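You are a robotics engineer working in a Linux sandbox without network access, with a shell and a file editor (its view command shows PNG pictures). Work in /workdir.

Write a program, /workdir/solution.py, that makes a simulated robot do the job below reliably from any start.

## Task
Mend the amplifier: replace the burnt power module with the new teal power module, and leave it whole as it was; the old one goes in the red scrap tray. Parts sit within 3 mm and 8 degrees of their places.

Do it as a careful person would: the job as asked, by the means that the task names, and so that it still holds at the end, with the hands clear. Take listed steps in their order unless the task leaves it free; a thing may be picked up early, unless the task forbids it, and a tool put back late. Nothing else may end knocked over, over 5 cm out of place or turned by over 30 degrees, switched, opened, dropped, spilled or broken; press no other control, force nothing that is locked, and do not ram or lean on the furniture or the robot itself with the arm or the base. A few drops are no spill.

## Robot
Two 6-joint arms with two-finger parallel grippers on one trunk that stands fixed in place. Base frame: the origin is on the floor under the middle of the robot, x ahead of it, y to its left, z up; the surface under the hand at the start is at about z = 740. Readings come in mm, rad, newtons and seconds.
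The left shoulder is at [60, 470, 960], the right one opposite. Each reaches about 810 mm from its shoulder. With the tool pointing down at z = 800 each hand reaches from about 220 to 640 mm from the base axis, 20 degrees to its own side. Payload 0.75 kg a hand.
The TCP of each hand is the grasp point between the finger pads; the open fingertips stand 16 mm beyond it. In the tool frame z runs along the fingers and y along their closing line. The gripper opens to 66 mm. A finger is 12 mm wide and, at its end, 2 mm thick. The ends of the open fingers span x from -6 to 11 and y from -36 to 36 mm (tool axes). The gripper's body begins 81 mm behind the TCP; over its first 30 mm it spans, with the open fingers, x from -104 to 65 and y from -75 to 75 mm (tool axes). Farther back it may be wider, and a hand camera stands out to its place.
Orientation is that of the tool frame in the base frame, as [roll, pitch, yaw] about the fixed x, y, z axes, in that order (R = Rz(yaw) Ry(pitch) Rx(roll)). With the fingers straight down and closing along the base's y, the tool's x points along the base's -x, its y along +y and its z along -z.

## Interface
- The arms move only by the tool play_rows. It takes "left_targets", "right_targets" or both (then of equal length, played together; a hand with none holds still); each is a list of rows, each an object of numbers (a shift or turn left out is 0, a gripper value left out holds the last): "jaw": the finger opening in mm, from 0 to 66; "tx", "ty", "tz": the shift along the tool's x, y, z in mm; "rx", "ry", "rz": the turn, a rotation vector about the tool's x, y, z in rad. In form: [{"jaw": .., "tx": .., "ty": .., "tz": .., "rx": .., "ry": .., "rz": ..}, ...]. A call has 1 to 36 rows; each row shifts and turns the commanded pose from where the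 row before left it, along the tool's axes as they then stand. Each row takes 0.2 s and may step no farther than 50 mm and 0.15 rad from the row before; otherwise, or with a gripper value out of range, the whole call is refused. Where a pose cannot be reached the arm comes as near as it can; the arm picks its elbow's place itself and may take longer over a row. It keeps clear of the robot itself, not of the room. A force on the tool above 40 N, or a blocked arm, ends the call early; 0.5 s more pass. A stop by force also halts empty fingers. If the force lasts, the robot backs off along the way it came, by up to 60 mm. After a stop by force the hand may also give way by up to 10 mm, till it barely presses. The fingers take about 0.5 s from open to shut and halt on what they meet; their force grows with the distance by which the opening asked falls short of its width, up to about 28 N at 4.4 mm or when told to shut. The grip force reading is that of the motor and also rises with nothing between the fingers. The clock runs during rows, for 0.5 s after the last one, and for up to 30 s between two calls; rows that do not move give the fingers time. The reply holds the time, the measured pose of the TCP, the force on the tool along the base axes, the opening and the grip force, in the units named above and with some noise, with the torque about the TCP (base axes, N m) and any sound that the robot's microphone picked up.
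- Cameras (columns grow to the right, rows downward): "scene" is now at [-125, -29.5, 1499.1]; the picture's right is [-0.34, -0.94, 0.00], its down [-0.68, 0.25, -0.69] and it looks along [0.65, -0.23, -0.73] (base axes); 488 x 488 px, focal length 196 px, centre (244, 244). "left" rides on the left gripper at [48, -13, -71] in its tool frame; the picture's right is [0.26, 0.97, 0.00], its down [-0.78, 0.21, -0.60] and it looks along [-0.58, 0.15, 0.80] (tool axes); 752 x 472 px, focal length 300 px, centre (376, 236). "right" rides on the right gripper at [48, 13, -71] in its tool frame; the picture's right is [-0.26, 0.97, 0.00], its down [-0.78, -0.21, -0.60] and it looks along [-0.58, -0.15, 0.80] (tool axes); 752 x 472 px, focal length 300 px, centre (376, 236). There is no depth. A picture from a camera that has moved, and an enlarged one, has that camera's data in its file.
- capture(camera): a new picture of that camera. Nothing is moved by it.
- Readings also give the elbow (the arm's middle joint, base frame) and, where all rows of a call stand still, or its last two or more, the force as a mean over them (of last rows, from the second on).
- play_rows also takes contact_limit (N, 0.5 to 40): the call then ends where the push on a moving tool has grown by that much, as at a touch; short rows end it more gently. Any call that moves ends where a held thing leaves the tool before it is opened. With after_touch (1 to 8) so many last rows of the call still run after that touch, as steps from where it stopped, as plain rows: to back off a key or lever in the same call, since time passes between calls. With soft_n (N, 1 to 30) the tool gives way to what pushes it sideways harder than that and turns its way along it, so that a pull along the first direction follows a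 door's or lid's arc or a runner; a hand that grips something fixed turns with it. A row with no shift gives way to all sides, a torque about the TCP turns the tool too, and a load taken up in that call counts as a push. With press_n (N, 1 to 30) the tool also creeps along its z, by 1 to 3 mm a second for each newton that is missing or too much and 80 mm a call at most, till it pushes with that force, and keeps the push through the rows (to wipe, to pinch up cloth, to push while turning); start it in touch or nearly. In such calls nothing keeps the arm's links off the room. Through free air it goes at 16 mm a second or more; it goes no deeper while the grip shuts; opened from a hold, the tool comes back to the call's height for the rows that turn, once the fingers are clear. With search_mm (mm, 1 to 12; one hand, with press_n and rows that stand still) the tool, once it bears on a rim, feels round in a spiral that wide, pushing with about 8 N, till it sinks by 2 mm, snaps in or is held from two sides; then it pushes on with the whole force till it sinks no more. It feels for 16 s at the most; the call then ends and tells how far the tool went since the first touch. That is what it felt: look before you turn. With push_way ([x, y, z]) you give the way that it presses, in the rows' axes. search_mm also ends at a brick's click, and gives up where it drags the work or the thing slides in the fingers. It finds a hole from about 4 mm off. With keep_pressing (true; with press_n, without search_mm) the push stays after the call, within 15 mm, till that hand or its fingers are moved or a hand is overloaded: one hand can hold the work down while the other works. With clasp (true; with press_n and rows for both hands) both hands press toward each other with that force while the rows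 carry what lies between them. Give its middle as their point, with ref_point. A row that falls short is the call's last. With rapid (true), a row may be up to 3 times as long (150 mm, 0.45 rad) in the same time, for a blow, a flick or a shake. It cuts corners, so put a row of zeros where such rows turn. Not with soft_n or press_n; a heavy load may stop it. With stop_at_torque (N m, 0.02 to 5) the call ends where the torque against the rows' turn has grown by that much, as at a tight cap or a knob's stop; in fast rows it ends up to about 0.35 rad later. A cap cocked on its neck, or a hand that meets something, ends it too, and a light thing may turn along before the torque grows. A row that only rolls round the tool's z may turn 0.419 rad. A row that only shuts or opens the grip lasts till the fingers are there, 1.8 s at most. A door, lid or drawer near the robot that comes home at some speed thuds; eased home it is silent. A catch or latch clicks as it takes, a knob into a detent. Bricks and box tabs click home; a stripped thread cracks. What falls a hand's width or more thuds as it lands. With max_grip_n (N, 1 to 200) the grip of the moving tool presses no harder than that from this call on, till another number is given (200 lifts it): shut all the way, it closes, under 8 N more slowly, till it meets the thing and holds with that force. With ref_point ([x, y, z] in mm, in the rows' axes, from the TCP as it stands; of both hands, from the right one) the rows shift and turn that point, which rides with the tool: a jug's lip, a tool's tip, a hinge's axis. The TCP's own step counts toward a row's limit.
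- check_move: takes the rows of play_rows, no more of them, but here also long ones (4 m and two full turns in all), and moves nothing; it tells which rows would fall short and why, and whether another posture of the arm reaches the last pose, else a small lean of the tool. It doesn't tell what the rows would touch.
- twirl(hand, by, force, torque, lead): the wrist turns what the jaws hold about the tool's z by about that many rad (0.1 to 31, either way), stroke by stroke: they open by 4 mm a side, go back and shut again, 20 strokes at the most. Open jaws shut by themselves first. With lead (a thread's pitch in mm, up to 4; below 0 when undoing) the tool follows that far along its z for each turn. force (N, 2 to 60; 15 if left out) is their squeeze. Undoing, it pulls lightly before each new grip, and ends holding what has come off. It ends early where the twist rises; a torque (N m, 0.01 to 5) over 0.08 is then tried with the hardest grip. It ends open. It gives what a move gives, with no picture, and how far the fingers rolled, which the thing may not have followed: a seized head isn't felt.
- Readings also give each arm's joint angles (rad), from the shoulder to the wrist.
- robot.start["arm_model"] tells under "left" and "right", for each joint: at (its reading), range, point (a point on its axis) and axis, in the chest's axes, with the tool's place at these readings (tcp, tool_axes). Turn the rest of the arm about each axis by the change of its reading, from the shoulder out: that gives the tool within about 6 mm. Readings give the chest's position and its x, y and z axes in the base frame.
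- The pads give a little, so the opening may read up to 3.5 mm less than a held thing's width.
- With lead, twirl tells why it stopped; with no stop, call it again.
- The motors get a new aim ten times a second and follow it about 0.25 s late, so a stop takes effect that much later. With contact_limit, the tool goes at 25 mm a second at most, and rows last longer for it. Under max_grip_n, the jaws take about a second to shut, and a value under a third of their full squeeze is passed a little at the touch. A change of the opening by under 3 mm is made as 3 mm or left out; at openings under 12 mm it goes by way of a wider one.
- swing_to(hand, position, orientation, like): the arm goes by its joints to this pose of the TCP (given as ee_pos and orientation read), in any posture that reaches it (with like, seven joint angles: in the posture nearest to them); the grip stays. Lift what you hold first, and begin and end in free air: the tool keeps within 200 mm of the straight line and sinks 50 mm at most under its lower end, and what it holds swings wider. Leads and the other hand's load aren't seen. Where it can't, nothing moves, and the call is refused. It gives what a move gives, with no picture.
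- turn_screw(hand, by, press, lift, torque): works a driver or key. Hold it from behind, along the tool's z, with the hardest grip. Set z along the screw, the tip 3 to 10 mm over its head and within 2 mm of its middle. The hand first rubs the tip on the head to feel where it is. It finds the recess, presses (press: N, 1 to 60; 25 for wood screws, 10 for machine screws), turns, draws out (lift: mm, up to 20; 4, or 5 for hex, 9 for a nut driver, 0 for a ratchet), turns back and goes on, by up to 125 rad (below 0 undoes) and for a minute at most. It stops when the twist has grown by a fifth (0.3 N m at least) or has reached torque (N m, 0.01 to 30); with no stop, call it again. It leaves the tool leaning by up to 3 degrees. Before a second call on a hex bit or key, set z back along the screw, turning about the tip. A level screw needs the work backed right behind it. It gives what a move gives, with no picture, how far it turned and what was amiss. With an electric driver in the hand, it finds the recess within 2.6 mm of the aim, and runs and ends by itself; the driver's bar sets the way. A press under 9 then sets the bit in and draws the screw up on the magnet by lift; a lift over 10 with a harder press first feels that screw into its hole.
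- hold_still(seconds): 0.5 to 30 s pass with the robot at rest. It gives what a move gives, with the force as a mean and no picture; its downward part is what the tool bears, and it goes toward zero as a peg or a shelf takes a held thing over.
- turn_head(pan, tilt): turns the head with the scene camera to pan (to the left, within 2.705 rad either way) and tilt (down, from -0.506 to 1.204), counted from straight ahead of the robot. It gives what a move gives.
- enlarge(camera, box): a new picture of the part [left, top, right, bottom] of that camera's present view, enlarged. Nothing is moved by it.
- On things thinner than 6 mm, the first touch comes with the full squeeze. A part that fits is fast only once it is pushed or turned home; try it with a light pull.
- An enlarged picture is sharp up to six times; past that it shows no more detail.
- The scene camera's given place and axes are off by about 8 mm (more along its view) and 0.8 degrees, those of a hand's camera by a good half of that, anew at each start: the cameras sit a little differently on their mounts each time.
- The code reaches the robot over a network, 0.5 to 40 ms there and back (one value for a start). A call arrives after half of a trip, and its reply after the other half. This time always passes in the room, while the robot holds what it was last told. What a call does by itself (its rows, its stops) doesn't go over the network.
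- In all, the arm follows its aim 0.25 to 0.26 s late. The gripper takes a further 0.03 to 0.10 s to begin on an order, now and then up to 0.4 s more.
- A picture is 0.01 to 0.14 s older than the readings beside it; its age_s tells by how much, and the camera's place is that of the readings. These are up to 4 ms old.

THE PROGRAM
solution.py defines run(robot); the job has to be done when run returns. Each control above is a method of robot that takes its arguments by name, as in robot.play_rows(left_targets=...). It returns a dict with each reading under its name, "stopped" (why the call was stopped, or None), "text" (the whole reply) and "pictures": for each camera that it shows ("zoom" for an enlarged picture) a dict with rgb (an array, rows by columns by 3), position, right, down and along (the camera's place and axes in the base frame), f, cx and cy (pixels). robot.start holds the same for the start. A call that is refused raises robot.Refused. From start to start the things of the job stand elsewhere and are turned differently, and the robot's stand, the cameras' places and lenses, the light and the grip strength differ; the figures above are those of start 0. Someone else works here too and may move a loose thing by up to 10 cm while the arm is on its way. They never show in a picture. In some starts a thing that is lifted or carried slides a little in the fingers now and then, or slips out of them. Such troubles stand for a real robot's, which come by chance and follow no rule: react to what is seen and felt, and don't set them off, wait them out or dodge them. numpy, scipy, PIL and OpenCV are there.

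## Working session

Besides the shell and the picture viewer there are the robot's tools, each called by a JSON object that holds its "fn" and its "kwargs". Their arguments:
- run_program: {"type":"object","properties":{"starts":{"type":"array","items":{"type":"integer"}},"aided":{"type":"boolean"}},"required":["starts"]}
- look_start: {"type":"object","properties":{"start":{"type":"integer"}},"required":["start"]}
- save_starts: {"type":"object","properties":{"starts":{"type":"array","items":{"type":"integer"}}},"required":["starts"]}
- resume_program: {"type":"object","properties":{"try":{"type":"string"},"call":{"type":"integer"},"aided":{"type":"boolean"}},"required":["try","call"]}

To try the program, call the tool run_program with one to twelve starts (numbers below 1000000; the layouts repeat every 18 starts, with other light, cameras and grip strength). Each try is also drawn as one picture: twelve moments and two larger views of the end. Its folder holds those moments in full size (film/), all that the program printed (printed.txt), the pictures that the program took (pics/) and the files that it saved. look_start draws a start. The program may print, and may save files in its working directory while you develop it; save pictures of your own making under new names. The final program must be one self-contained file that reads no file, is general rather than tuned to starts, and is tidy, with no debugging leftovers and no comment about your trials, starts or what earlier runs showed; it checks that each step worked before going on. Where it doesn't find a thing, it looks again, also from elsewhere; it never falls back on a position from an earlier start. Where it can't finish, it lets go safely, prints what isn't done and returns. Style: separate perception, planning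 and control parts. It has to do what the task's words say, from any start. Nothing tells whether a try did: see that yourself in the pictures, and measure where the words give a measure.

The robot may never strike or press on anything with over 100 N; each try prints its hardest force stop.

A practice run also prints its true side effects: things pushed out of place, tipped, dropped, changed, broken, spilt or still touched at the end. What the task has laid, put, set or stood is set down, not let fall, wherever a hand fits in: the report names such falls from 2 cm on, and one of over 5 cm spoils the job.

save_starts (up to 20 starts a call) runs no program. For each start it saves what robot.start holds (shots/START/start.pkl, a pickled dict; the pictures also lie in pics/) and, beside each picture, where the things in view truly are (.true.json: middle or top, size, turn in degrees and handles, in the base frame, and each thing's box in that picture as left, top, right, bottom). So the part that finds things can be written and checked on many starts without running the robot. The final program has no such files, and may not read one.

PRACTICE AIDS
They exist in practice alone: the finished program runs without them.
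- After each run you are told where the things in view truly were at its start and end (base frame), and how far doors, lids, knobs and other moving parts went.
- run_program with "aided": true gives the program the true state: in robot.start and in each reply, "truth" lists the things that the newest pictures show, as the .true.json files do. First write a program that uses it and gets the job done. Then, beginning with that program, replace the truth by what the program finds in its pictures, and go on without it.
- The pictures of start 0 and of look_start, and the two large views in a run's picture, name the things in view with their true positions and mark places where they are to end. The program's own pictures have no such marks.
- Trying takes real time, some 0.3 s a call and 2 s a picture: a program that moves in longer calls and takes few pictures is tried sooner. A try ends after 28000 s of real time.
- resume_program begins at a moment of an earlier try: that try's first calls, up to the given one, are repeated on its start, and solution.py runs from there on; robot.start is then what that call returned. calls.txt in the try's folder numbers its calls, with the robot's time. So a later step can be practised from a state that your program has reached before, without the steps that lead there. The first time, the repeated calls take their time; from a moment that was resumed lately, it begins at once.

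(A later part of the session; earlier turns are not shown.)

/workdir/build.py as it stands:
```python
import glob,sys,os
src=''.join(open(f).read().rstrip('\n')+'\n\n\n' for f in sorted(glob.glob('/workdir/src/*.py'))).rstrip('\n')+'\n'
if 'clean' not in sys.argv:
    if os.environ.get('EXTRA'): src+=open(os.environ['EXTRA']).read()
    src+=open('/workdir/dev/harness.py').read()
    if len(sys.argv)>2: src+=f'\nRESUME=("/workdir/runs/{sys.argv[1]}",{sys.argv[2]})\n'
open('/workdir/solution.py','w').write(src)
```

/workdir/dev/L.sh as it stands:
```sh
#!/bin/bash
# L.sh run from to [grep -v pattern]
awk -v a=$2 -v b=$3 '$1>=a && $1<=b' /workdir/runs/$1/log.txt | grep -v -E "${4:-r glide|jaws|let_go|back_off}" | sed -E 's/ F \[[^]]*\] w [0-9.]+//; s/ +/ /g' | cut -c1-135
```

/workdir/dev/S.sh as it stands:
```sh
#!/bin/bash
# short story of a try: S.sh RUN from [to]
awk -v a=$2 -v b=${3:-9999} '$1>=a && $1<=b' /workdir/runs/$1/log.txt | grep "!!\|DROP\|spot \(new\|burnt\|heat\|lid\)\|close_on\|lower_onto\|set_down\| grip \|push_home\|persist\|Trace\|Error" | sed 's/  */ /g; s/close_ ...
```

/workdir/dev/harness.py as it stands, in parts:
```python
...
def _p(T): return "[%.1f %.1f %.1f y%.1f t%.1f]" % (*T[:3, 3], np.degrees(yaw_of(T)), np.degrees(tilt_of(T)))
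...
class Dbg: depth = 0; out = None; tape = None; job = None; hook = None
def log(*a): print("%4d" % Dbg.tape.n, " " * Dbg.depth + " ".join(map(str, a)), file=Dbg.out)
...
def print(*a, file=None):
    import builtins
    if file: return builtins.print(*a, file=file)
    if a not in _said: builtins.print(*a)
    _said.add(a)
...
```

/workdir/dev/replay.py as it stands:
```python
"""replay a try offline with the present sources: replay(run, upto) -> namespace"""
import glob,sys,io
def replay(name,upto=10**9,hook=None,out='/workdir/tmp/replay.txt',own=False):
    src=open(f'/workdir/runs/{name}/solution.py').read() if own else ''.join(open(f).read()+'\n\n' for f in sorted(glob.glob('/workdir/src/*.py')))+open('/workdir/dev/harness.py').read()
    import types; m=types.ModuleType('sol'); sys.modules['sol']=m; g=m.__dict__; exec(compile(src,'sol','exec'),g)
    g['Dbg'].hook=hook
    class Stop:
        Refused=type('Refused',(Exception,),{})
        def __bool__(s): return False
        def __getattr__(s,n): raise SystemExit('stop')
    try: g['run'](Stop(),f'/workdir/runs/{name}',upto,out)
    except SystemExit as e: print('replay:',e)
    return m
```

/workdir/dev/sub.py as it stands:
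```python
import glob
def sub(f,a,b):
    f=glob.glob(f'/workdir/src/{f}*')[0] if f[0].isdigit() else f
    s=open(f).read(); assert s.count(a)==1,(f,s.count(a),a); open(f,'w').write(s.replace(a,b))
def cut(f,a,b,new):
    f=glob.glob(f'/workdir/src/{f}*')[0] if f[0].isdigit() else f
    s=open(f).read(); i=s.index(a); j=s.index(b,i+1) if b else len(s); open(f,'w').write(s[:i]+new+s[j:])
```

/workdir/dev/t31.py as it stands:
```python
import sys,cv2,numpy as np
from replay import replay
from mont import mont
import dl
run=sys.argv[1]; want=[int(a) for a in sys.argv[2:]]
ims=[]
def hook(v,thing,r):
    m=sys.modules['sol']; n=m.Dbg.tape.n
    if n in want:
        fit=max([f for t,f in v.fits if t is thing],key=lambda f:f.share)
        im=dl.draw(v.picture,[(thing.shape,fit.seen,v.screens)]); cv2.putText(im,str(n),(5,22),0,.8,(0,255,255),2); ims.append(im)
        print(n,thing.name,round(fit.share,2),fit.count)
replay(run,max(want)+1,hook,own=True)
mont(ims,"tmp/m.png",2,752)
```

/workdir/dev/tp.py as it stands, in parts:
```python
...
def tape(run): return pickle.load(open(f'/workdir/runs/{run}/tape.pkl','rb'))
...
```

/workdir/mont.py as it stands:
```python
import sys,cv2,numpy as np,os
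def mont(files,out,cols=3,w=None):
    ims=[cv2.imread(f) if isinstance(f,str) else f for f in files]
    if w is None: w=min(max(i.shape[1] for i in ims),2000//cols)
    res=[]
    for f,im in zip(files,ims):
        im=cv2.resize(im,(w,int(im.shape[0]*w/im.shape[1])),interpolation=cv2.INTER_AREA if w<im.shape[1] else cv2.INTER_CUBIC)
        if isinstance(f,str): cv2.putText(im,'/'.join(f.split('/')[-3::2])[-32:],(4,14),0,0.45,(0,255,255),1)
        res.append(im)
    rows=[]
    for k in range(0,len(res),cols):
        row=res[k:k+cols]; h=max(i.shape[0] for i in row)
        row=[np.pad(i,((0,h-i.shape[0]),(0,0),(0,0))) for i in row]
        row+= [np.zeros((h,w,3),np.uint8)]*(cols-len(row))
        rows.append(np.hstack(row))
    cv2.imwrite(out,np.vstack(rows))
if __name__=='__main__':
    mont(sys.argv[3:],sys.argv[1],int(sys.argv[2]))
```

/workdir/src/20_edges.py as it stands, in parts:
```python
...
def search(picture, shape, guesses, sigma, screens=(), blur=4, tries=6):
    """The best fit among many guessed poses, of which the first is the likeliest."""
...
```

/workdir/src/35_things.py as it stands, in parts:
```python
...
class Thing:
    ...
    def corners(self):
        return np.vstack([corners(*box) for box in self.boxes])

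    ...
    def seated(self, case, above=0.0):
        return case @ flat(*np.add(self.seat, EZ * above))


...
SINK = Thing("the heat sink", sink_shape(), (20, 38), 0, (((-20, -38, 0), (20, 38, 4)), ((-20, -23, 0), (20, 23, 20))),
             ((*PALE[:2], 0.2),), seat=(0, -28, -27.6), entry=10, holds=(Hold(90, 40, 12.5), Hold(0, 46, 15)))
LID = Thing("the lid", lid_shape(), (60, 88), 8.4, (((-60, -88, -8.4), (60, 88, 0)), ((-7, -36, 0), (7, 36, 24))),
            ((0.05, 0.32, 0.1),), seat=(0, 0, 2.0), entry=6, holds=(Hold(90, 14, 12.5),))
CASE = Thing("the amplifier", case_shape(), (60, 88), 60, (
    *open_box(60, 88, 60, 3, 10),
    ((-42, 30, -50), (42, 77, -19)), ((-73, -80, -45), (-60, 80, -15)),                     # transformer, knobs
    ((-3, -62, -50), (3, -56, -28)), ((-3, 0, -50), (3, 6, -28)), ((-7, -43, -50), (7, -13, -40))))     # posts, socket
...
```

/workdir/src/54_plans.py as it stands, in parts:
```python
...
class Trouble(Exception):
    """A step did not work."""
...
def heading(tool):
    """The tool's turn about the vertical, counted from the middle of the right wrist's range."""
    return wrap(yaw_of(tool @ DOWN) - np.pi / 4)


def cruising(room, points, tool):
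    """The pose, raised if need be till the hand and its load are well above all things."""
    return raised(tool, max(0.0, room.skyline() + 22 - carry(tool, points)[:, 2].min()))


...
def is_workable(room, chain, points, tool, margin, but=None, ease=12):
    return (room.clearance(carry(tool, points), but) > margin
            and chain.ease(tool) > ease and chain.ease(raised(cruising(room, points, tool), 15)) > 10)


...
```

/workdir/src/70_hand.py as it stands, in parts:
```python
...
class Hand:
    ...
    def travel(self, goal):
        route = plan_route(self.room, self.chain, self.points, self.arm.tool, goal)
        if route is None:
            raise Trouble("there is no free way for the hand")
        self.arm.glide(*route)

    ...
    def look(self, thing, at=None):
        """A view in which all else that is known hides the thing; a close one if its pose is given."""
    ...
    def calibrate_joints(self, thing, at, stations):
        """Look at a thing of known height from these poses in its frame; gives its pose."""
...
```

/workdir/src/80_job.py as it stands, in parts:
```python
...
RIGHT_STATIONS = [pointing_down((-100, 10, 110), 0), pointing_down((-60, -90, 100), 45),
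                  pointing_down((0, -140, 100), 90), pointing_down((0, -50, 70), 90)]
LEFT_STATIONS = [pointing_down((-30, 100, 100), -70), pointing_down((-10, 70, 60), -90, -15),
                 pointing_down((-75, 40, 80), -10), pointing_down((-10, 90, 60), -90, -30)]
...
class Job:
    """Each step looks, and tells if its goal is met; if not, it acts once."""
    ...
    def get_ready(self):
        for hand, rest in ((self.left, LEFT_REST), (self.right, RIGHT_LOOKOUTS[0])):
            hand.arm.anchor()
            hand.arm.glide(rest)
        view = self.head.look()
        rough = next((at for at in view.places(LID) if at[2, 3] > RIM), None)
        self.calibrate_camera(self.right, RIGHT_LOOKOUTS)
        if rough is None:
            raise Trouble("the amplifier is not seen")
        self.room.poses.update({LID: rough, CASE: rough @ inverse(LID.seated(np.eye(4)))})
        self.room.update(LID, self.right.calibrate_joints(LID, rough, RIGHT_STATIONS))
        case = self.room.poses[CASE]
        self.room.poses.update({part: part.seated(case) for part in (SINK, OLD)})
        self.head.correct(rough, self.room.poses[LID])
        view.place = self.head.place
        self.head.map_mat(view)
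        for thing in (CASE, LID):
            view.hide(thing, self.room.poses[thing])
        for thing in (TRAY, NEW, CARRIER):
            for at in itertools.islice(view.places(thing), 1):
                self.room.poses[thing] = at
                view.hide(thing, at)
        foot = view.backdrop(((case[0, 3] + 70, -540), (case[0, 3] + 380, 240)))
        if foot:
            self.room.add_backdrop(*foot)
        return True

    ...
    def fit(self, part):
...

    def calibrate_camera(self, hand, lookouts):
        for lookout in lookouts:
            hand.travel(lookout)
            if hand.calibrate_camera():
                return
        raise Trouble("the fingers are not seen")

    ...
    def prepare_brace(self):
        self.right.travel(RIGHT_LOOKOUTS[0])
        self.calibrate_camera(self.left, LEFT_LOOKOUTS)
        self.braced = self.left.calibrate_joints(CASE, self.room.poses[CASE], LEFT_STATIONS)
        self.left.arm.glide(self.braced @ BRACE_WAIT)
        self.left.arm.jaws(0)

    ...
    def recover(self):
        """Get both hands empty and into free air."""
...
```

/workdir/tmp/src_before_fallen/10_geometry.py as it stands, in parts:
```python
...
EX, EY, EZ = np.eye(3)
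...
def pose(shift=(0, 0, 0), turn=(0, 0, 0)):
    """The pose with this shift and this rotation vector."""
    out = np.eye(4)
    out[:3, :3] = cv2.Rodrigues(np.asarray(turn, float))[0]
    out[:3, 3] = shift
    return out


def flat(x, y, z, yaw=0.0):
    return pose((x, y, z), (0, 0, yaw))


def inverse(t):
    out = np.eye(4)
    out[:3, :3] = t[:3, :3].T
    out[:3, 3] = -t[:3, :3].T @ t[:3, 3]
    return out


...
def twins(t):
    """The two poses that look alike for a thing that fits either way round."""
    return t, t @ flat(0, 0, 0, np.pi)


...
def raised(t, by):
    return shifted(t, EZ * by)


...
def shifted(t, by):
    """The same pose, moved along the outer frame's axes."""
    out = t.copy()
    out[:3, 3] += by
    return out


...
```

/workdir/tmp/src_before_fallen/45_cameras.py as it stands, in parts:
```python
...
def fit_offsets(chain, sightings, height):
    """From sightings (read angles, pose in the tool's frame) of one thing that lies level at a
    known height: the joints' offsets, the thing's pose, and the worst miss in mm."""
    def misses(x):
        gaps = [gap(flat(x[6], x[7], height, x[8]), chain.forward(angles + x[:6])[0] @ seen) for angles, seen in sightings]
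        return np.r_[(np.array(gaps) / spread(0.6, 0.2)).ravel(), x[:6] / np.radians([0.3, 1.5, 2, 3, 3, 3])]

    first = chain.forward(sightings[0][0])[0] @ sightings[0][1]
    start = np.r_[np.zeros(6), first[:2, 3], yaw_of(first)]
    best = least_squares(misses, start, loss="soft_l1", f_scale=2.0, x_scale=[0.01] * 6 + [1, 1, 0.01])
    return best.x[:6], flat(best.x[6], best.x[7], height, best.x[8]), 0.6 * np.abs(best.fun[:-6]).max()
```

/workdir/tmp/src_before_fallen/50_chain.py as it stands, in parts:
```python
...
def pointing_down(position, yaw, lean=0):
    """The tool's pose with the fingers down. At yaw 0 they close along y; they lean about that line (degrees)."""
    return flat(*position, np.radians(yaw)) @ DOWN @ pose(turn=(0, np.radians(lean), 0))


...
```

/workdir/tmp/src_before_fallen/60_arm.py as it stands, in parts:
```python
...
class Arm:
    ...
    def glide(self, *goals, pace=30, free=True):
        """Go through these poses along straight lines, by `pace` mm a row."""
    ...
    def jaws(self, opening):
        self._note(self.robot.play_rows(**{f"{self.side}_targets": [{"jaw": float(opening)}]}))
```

```bash
cd /workdir; dev/L.sh 034_start111 52 120 "jaws|let_go|back_off|l glide|offsets|end_brace|calibrate" | head -90
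```

```text
 54 r settle [453.0 -43.0 829.7 y91.5 t0.3] miss 0.9 -1.1 -0.5 0.3 -0.2 -0.2 True
 55 r glide [455.5 -43.5 797.3 y91.3 t0.7] miss -1.5 -0.7 -3.1 -0.6 0.4 0.0
 60 r settle [453.8 -44.1 794.0 y91.3 t0.6] miss 0.1 -0.0 0.1 0.5 -0.4 -0.1 True
 61 spot heat sink [454.0 -46.6 772.6 y1.3 t0.2] (0.94, 268) 1 true(455 -58 782 y0 t0)
 61 r settle [453.8 -44.1 794.0 y91.3 t0.6] miss 0.1 0.3 0.0 0.5 -0.4 -0.1 True
 62 unplug
 63 r lean 3 [454.1 -43.4 796.9 y91.2 t0.4] miss -0.3 -0.6 -2.9 -0.1 0.3 0.1 pop
 63 lift T[453.8 -44.0 794.0 y91.3 t0.6]
 64 !! glide Trouble('stopped in row 7 (right hand): the held thing left the tool; the commanded pose is now the measured one')
 64 recover
 66 r glide [454.5 -40.3 899.3 y91.5 t1.4] miss -2.1 -2.6 -18.5 -1.5 1.3 -0.1
 67 r glide [455.2 -39.4 904.2 y91.5 t1.7] miss -0.7 -1.0 -4.9 -0.2 0.3 0.1
 68 set_aside heat sink
 68 observe heat sink
 69 r glide [448.8 -76.4 825.6 y90.1 t1.3] miss 3.6 1.5 13.4 1.1 -0.8 -0.1
 70 spot heat sink None (0.55, 166) 5 true(421 -58 770 y0 t38)
 71 r glide [432.5 -69.0 836.4 y44.9 t0.2] miss -0.6 2.6 2.6 0.1 -0.2 0.1
 72 spot heat sink [592.7 22.8 764.8 y2.0 t34.9] (1.0, 24) 7 true(421 -58 770 y0 t38)
 72 persist put the burnt module in the scrap tray
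 72 scrap
 72 prepare_brace
 73 r glide [300.8 -479.2 921.3 y0.1 t0.4] miss -0.8 -0.8 -1.3 -0.1 0.4 -0.1
 80 spot amplifier [452.7 -37.0 802.5 y-1.2 t1.7] (0.98, 268) 1 true(449 -29 770 y0 t0)
 82 spot amplifier [448.7 -28.8 800.4 y-1.2 t0.5] (0.88, 312) 3 true(449 -29 770 y0 t0)
 84 spot amplifier [449.6 -28.4 800.6 y0.1 t0.3] (0.94, 238) 1 true(449 -29 770 y0 t0)
 86 spot amplifier [450.0 -28.4 800.7 y0.1 t0.2] (0.91, 335) 1 true(449 -29 770 y0 t0)
 88 observe burnt module
 88 observe amplifier
 89 r glide [452.1 -78.4 871.9 y89.5 t0.3] miss 1.2 5.5 3.4 0.3 -0.2 0.5
 90 spot amplifier [453.6 -18.2 800.6 y1.3 t0.3] (0.97, 260) 1 true(449 -29 770 y0 t0)
 91 spot burnt module [453.9 -46.9 772.9 y1.5 t0.9] (1.0, 108) 1 true(455 -57 762 y0 t0)
 91 pick burnt module
 91 close_on burnt module grasp[-0.0 -5.0 2.0 y-90.0 t15.0] w32 o46 True
 93 r glide [456.8 -57.3 812.1 y-88.4 t14.9] miss -2.5 -3.7 -3.4 0.1 0.2 -0.1
 94 spot burnt module [454.3 -47.2 776.2 y1.4 t8.7] (0.79, 108) 1 true(455 -57 762 y0 t0)
 98 r settle [454.4 -66.5 807.9 y-88.9 t23.5] miss 1.0 0.0 1.6 0.1 -0.4 0.1 True
 99 r glide [467.0 -56.7 788.3 y-89.2 t24.5] miss -12.5 4.2 -10.9 -0.9 1.1 0.7
 107 r settle [464.7 -56.5 788.0 y-89.5 t24.3] miss -10.2 4.0 -10.6 -0.6 0.9 1.0 False
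 108 spot burnt module [453.5 -48.3 775.4 y-0.1 t11.9] (0.83, 89) 1 true(455 -57 762 y-1 t2)
 112 !! settle Trouble('stopped in row 2 (right hand): the force on the tool passed its limit at 40 N (the readings are from after the 
 112 recover
 116 r glide [441.3 -46.9 839.9 y-89.5 t27.4] miss 24.9 -10.8 -0.6 0.5 -0.9 -2.9
 117 scrap
 117 observe burnt module
 118 r glide [445.3 -69.3 838.8 y90.6 t2.0] miss 8.2 -0.1 11.6 1.6 -1.3 -0.6
 119 spot burnt module [452.4 -47.1 774.6 y0.9 t1.3] (1.0, 108) 1 true(454 -57 762 y-1 t1)
 119 !! scrap Trouble('the amplifier has been moved')
 119 recover
 120 r glide [443.7 -69.8 839.2 y90.9 t2.4] miss 1.6 0.5 0.6 0.2 -0.3 -0.3
```

View /workdir/runs/034_start111/film.png

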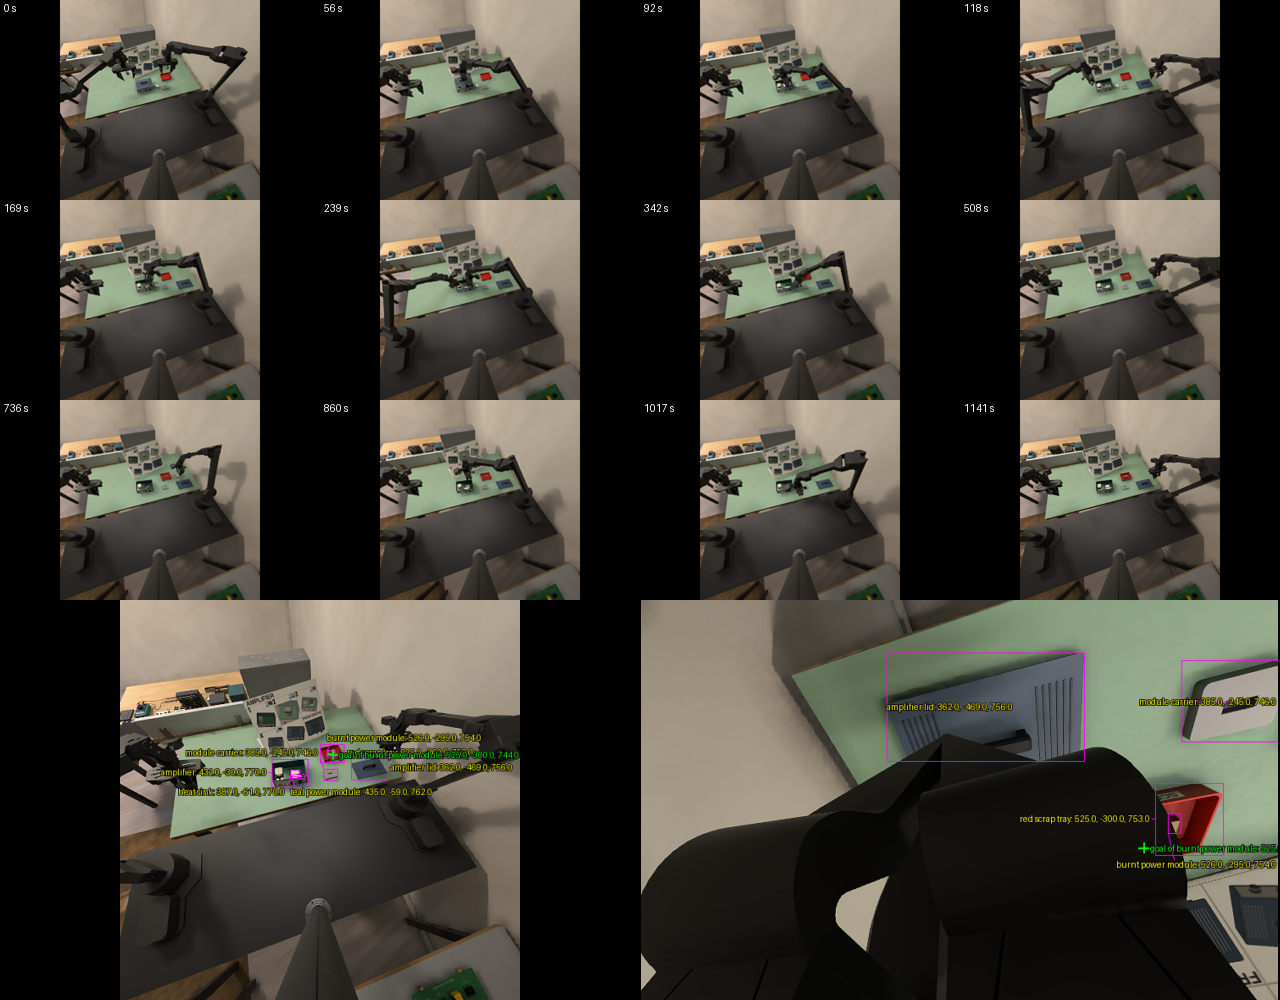

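```bash
cd /workdir; dev/S.sh 034_start114 60 125; PYTHONPATH=$PYTHONPATH:dev:. python3 dev/t31.py 034_start111 70 72 119 
```

```text
 62 spot heat sink [395.2 -51.5 772.8 y0.7 t0.3] (0.95, 241) 1 true(405 -58 782 y0 t0)
 66 grip 0.0 -0.0 1.4 0.0 -0.3 -0.1 load [393.3 -54.4 819.4 y0.4 t0.9] true(403 -60 829 y0 t1)
 68 !! glide Trouble('stopped in row 7 (right hand): the held thing left the tool; the commanded pose is now the measured one')
 74 spot heat sink [409.7 -67.8 770.3 y89.6 t30.0] (0.76, 175) 13 true(434 -137 779 y0 t71)
 74 !! plan_grasp Trouble('the fingers cannot get at the heat sink')
 74 !! pick Trouble('the heat sink is hemmed in')
 78 spot heat sink [520.6 -185.8 787.5 y58.2 t29.8] (0.88, 68) 11 true(434 -137 779 y0 t71)
 78 persist put the burnt module in the scrap tray
 97 spot burnt module [394.5 -53.3 773.5 y0.4 t0.3] (1.0, 108) 1 true(404 -59 762 y0 t0)
 97 burnt module grasp[-0.0 -5.0 2.0 y-90.0 t15.0] w32 o46 True
 100 spot burnt module [394.5 -52.9 773.2 y0.5 t0.8] (1.0, 108) 1 true(404 -59 762 y0 t0)
 104 spot burnt module [394.5 -53.2 773.1 y0.6 t0.8] (1.0, 108) 1 true(404 -59 762 y0 t0)
take off the heat sink: stopped in row 7 (right hand): the held thing left the tool; the commanded pose is now the measured one
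70 the heat sink 0.55 166
72 the heat sink 1.0 24
put the burnt module in the scrap tray: stopped in row 2 (right hand): the force on the tool passed its limit at 40 N (the readings are from after the stop); the commanded pose is now the measured one
119 the burnt module 1.0 108
put the burnt module in the scrap tray: the amplifier has been moved
replay: stop
```

View /workdir/tmp/m.png

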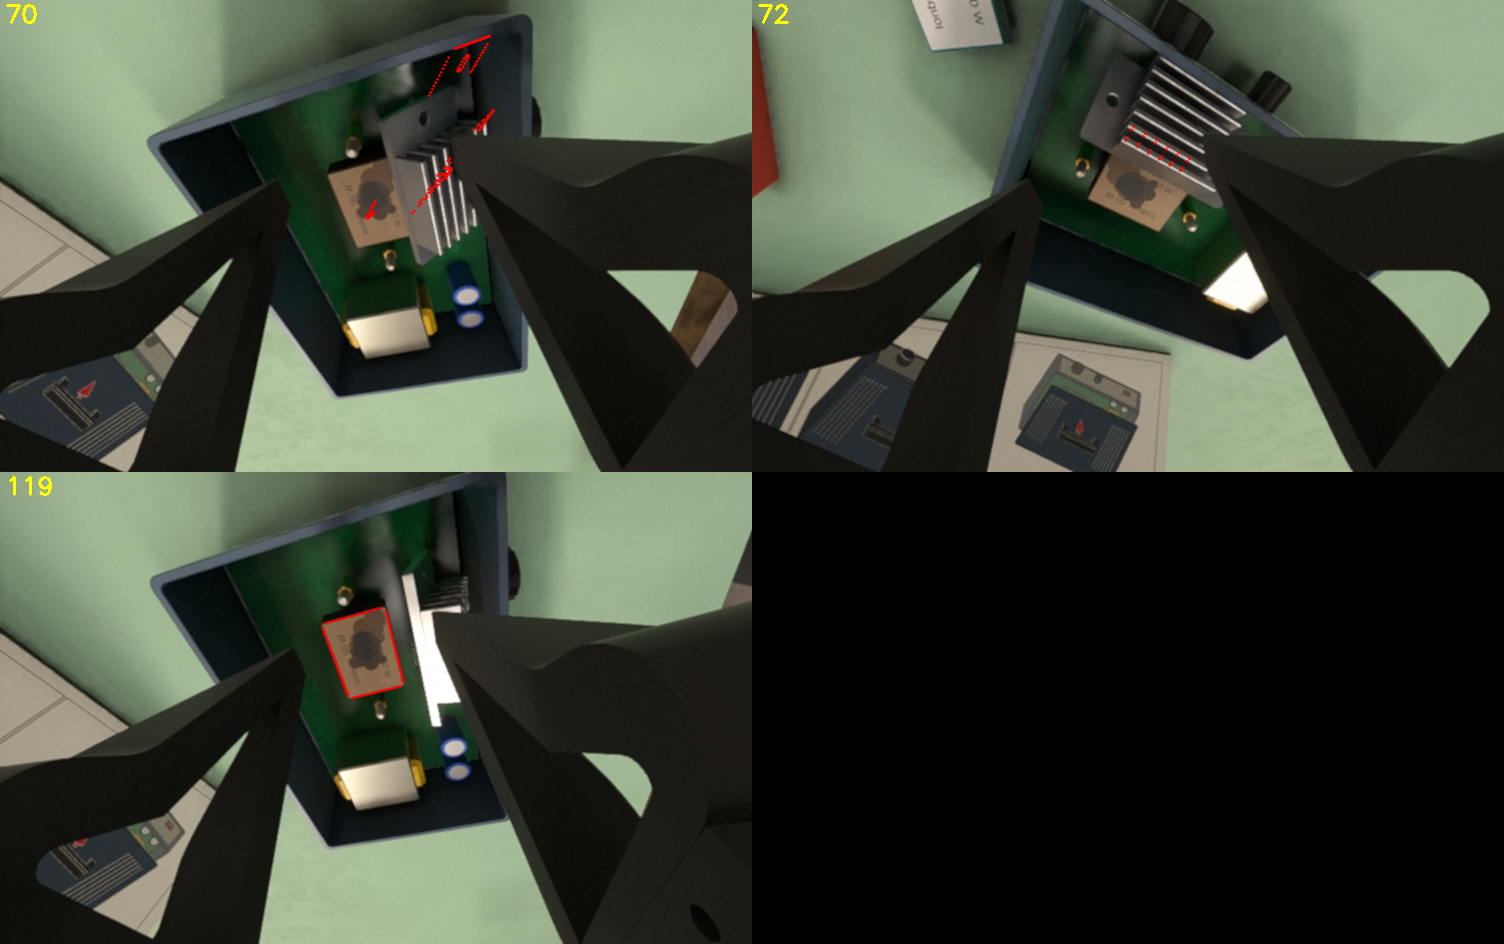

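```bash
cd /workdir; python3 - <<'EOF'
import glob,re
seen=set()
for f in sorted(glob.glob('runs/0[23]*/log.txt')):
    L=open(f).read().split('\n')
    for i,l in enumerate(L):
        if '!!' in l and ('left the tool' in l or 'has left the fingers' in l):
            ctx=[x for x in L[:i] if re.search(r'(persist|lift|park|seat|lower_onto) ?',x) and '!!' not in x]
            per=[x for x in ctx if 'persist' in x][-1].split('persist')[1]
            nxt=next((x for x in L[i:] if 'spot' in x and 'true(' in x and 'amplifier' not in x),'')
            st=f[9:-8]
            if (st,per) in seen: continue
            seen.add((st,per))
            print(f[5:-8],l.split()[0],per,'|',ctx[-1].split()[1],re.search(r'row \d+',l).group(0) if 'row' in l else '','|',re.sub(' +',' ',nxt)[:120])
EOF
```

```text
024_start3 279  refit the lid | park row 16 |  289 spot lid [385.3 -391.6 748.6 y-0.7 t0.1] (1.0, 350) 1 true(379 -401 756 y-2 t0)
026_start37 359  refit the lid | lift row 9 |  369 spot lid [383.3 -412.1 749.5 y-0.8 t0.1] (0.95, 378) 1 true(371 -412 756 y-1 t0)
027_start49 286  refit the lid | seat row 7 |  292 spot lid [371.5 -376.7 748.9 y-1.2 t0.1] (1.0, 231) 2 true(368 -381 756 y-2 t0)
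028_start65 75  take off the heat sink | lift row 5 |  81 spot heat sink [357.4 -60.3 774.4 y-0.2 t0.2] (0.97, 279) 2 true(355 -58 783 y0 t0)
029_start72 279  refit the lid | lift row 6 |  289 spot lid [484.9 -489.5 747.5 y-90.4 t0.2] (1.0, 225) 1 true(487 -494 756 y89 t0)
030_start83 202  refit the heat sink | seat row 6 |  210 spot heat sink [505.6 -276.3 739.0 y-5.7 t0.3] (1.0, 268) 6 true(505 -272 750 y-5 t0)
030_start86 202  refit the heat sink | lift row 10 |  210 spot heat sink [537.2 -519.4 741.8 y2.9 t0.4] (0.99, 255) 3 true(535 -533 750 y2 t0)
030_start86 273  refit the lid | lift row 8 |  283 spot lid [311.6 -458.3 749.0 y0.8 t0.3] (0.96, 372) 1 true(310 -467 756 y0 t0)
032_start100 36  take off the lid | lift row 6 |  42 spot lid [448.3 -29.3 807.9 y0.6 t3.2] (0.96, 337) 2 true(453 -33 816 y0 t3)
032_start99 122  put the burnt module in the scrap tray | persist row 2 |  132 spot burnt module [383.2 -49.7 767.6 y4.0 t1.9] (0.92, 93) 3 true(395 -51 760 y3 t180)
033_start105 172  put the burnt module in the scrap tray | lift row 10 |  178 spot burnt module T[575.0 -181.5 738.8 y20.0 t1.0] (0.9, 194) 28 true(575 -185 750 y20 t180)
034_start111 64  take off the heat sink | lift row 7 |  70 spot heat sink None (0.55, 166) 5 true(421 -58 770 y0 t38)
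034_start114 68  take off the heat sink | park row 7 |  74 spot heat sink [409.7 -67.8 770.3 y89.6 t30.0] (0.76, 175) 13 true(434 -137 779 y0 t71)
```

```bash
cd /workdir; cat dev/collect.py; cat > tmp/ed.py <<'EOF'
from sub import *
sub('45','''    best = least_squares(misses, start, loss="soft_l1", f_scale=2.0, x_scale=[0.01] * 6 + [1, 1, 0.01])
    return best.x[:6], flat(best.x[6], best.x[7], height, best.x[8]), 0.6 * np.abs(best.fun[:-6]).max()
''','''    best = least_squares(misses, start, loss="soft_l1", f_scale=2.0, x_scale=[0.01] * 6 + [1, 1, 0.01])
    miss = 0.6 * np.abs(best.fun[:-6]).max()
    if miss > 2 and len(sightings) > 3:
        subsets = itertools.combinations(sightings, len(sightings) - 1)
        return min((fit_offsets(chain, subset, height) for subset in subsets), key=lambda fit: fit[2])
    return best.x[:6], flat(best.x[6], best.x[7], height, best.x[8]), miss
''')
sub('45','''known height: the joints' offsets, the thing's pose, and the worst miss in mm."""''','''known height: the joints' offsets, the thing's pose, and the worst miss in mm.
    A sighting that does not go with the others is left out."""''')
sub('80','self.right.calibrate_joints(LID, rough, RIGHT_STATIONS)','self.right.calibrate_joints(LID, rough, self.varied(RIGHT_STATIONS))')
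sub('80','self.room.poses[CASE], LEFT_STATIONS)','self.room.poses[CASE], self.varied(LEFT_STATIONS))')
sub('80','''    def calibrate_camera(self, hand, lookouts):''','''    def varied(self, stations):
        """After a setback, the same stations a little to one side."""
        angle = 2.4 * self.setbacks
        return [shifted(station, np.array([np.cos(angle), np.sin(angle), 1]) * 15 * (angle > 0)) for station in stations]

    def calibrate_camera(self, hand, lookouts):''')
EOF
PYTHONPATH=$PYTHONPATH:dev:. python3 tmp/ed.py
cat > dev/x4.py <<'EOF'
# dev only: let the heat sink fall near its seat, and take pictures of how it lies
_park = Job.park
_COUNT = [0]
_SETS = []
def _drop_park(self):
    hand = self.right
    if hand.held is not SINK or _COUNT[0] >= 3:
        return _park(self)
    _COUNT[0] += 1
    rng = np.random.default_rng([int(abs(self.robot.start["left_ee_pos"][0] * 10)), _COUNT[0]])
    at = SINK.seated(self.room.poses[CASE], rng.uniform(45, 65))
    if rng.random() < 0.45:
        at = shifted(at, np.array([rng.uniform(-0.4, 0.4), -1, 0]) * rng.uniform(15, 100))
        at[2, 3] = max(at[2, 3], 826)
    at = at @ pose(rng.normal(size=3) * (5, 3, 0), rng.normal(size=3) * 0.07)
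    tool = min((t @ inverse(hand.grip) for t in twins(at)), key=lambda t: abs(heading(t)))
    hand.travel(tool)
    hand.arm.jaws(hand.grasp.width + 6); hand.arm.jaws(hand.grasp.width + 6); hand.arm.glide(raised(hand.arm.tool, 25)); hand.arm.jaws(0)
    log("DROP", _p(hand.load))
    self.recover()
    hand.arm.jaws(66)
    guess = self.room.poses[SINK]
    views = []
    def shot(tool, points=None):
        if is_workable(self.room, hand.chain, hand.points, tool, 15):
            hand.travel(tool)
            for pts in ([None] if points is None else [None, points]):
                v = hand.eye.look(pts)
                n, t = Dbg.tape.truth.get("heat sink", (None, None))
                views.append(dict(n=Dbg.tape.n, place=v.place, mat=v.mat, mount=hand.eye.mount, opening=hand.arm.opening, zoom=pts is not None, true=t if n == Dbg.tape.n else None))
    for yaw in (90, 45, 0):
        shot(cruising(self.room, hand.points, pointing_down(guess[:3, 3] + EZ * 110, yaw) @ pose((10, 0, 0))))
    t = Dbg.tape.truth["heat sink"][1]
    print("sink", t["centre"], t["yaw"], t["tilt"])
    c = np.array(t["centre"]) + np.r_[rng.normal(size=2) * 8, 0]
    for yaw in (0, 45, 90):
        shot(cruising(self.room, hand.points, pointing_down(c + EZ * 120, yaw) @ pose((0, 0, 0))), corners(c - (50, 50, 20), c + (50, 50, 20)))
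    _SETS.append(dict(views=views, guess=guess, true=t, poses={k.name: v for k, v in self.room.poses.items()}))
    import pickle; pickle.dump(_SETS, open("sets.pkl", "wb"))
    raise Trouble("dropped")
Job.park = _drop_park
ROUNDS = 9
_init = Job.__init__
def _short(self, robot):
    _init(self, robot); self.steps = self.steps[:3]
Job.__init__ = _short
EOF
EXTRA=dev/x4.py python3 build.py; python3 -c "import solution"
```

```text
"""collect the views of runs: tmp/views/RUN.pkl"""
import sys,glob,pickle,os,numpy as np
from multiprocessing import Pool
from replay import replay
import replay as R
def one(run):
    out=[]
    def hook(v,thing,r): pass
    import types
    src=open(f'/workdir/runs/{run}/solution.py').read()
    m=types.ModuleType('sol'); sys.modules['sol']=m; g=m.__dict__; exec(compile(src,'sol','exec'),g)
    loc=m.View.locate; seen={}
    def locate(v,thing,guess,slack,trust=None):
        f=loc(v,thing,guess,slack,trust); n=m.Dbg.tape.n; job=m.Dbg.job; key=(n,thing.name)
        if key not in seen:
            tr=m.Dbg.tape.truth.get(m.TRUE[thing.name],(0,None))
            seen[key]=dict(run=run,n=n,thing=thing.name,guess=guess,slack=slack,trust=trust,place=v.place,mat=v.mat,held=job.right.held is thing,
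                screens=[([s.points for s in a],b) for a,b in v.screens],share=-1,true=tr[1] if tr[0]==n else None,pic=list(m.Dbg.tape.tape[n][2]['pictures'].values())[0],camera=m.Dbg.tape.tape[n][1]['camera'])
        if f.share>seen[key]['share']: seen[key].update(share=f.share,pose=f.pose,sure=f.sure)
        return f
    m.View.locate=locate
    class Stop:
        Refused=type('Refused',(Exception,),{})
        def __bool__(s): return False
    try: g['run'](Stop(),f'/workdir/runs/{run}',10**9,'/dev/null')
    except SystemExit as e: pass
    pickle.dump(list(seen.values()),open(f'/workdir/tmp/views/{run}.pkl','wb')); return len(seen)
if __name__=='__main__':
    os.makedirs('/workdir/tmp/views',exist_ok=True)
    runs=[d[5:] for a in sys.argv[1:] for d in sorted(glob.glob(f'runs/{a}*'))]
    with Pool(os.cpu_count(),maxtasksperchild=1) as p: print(p.map(one,runs,1))
```

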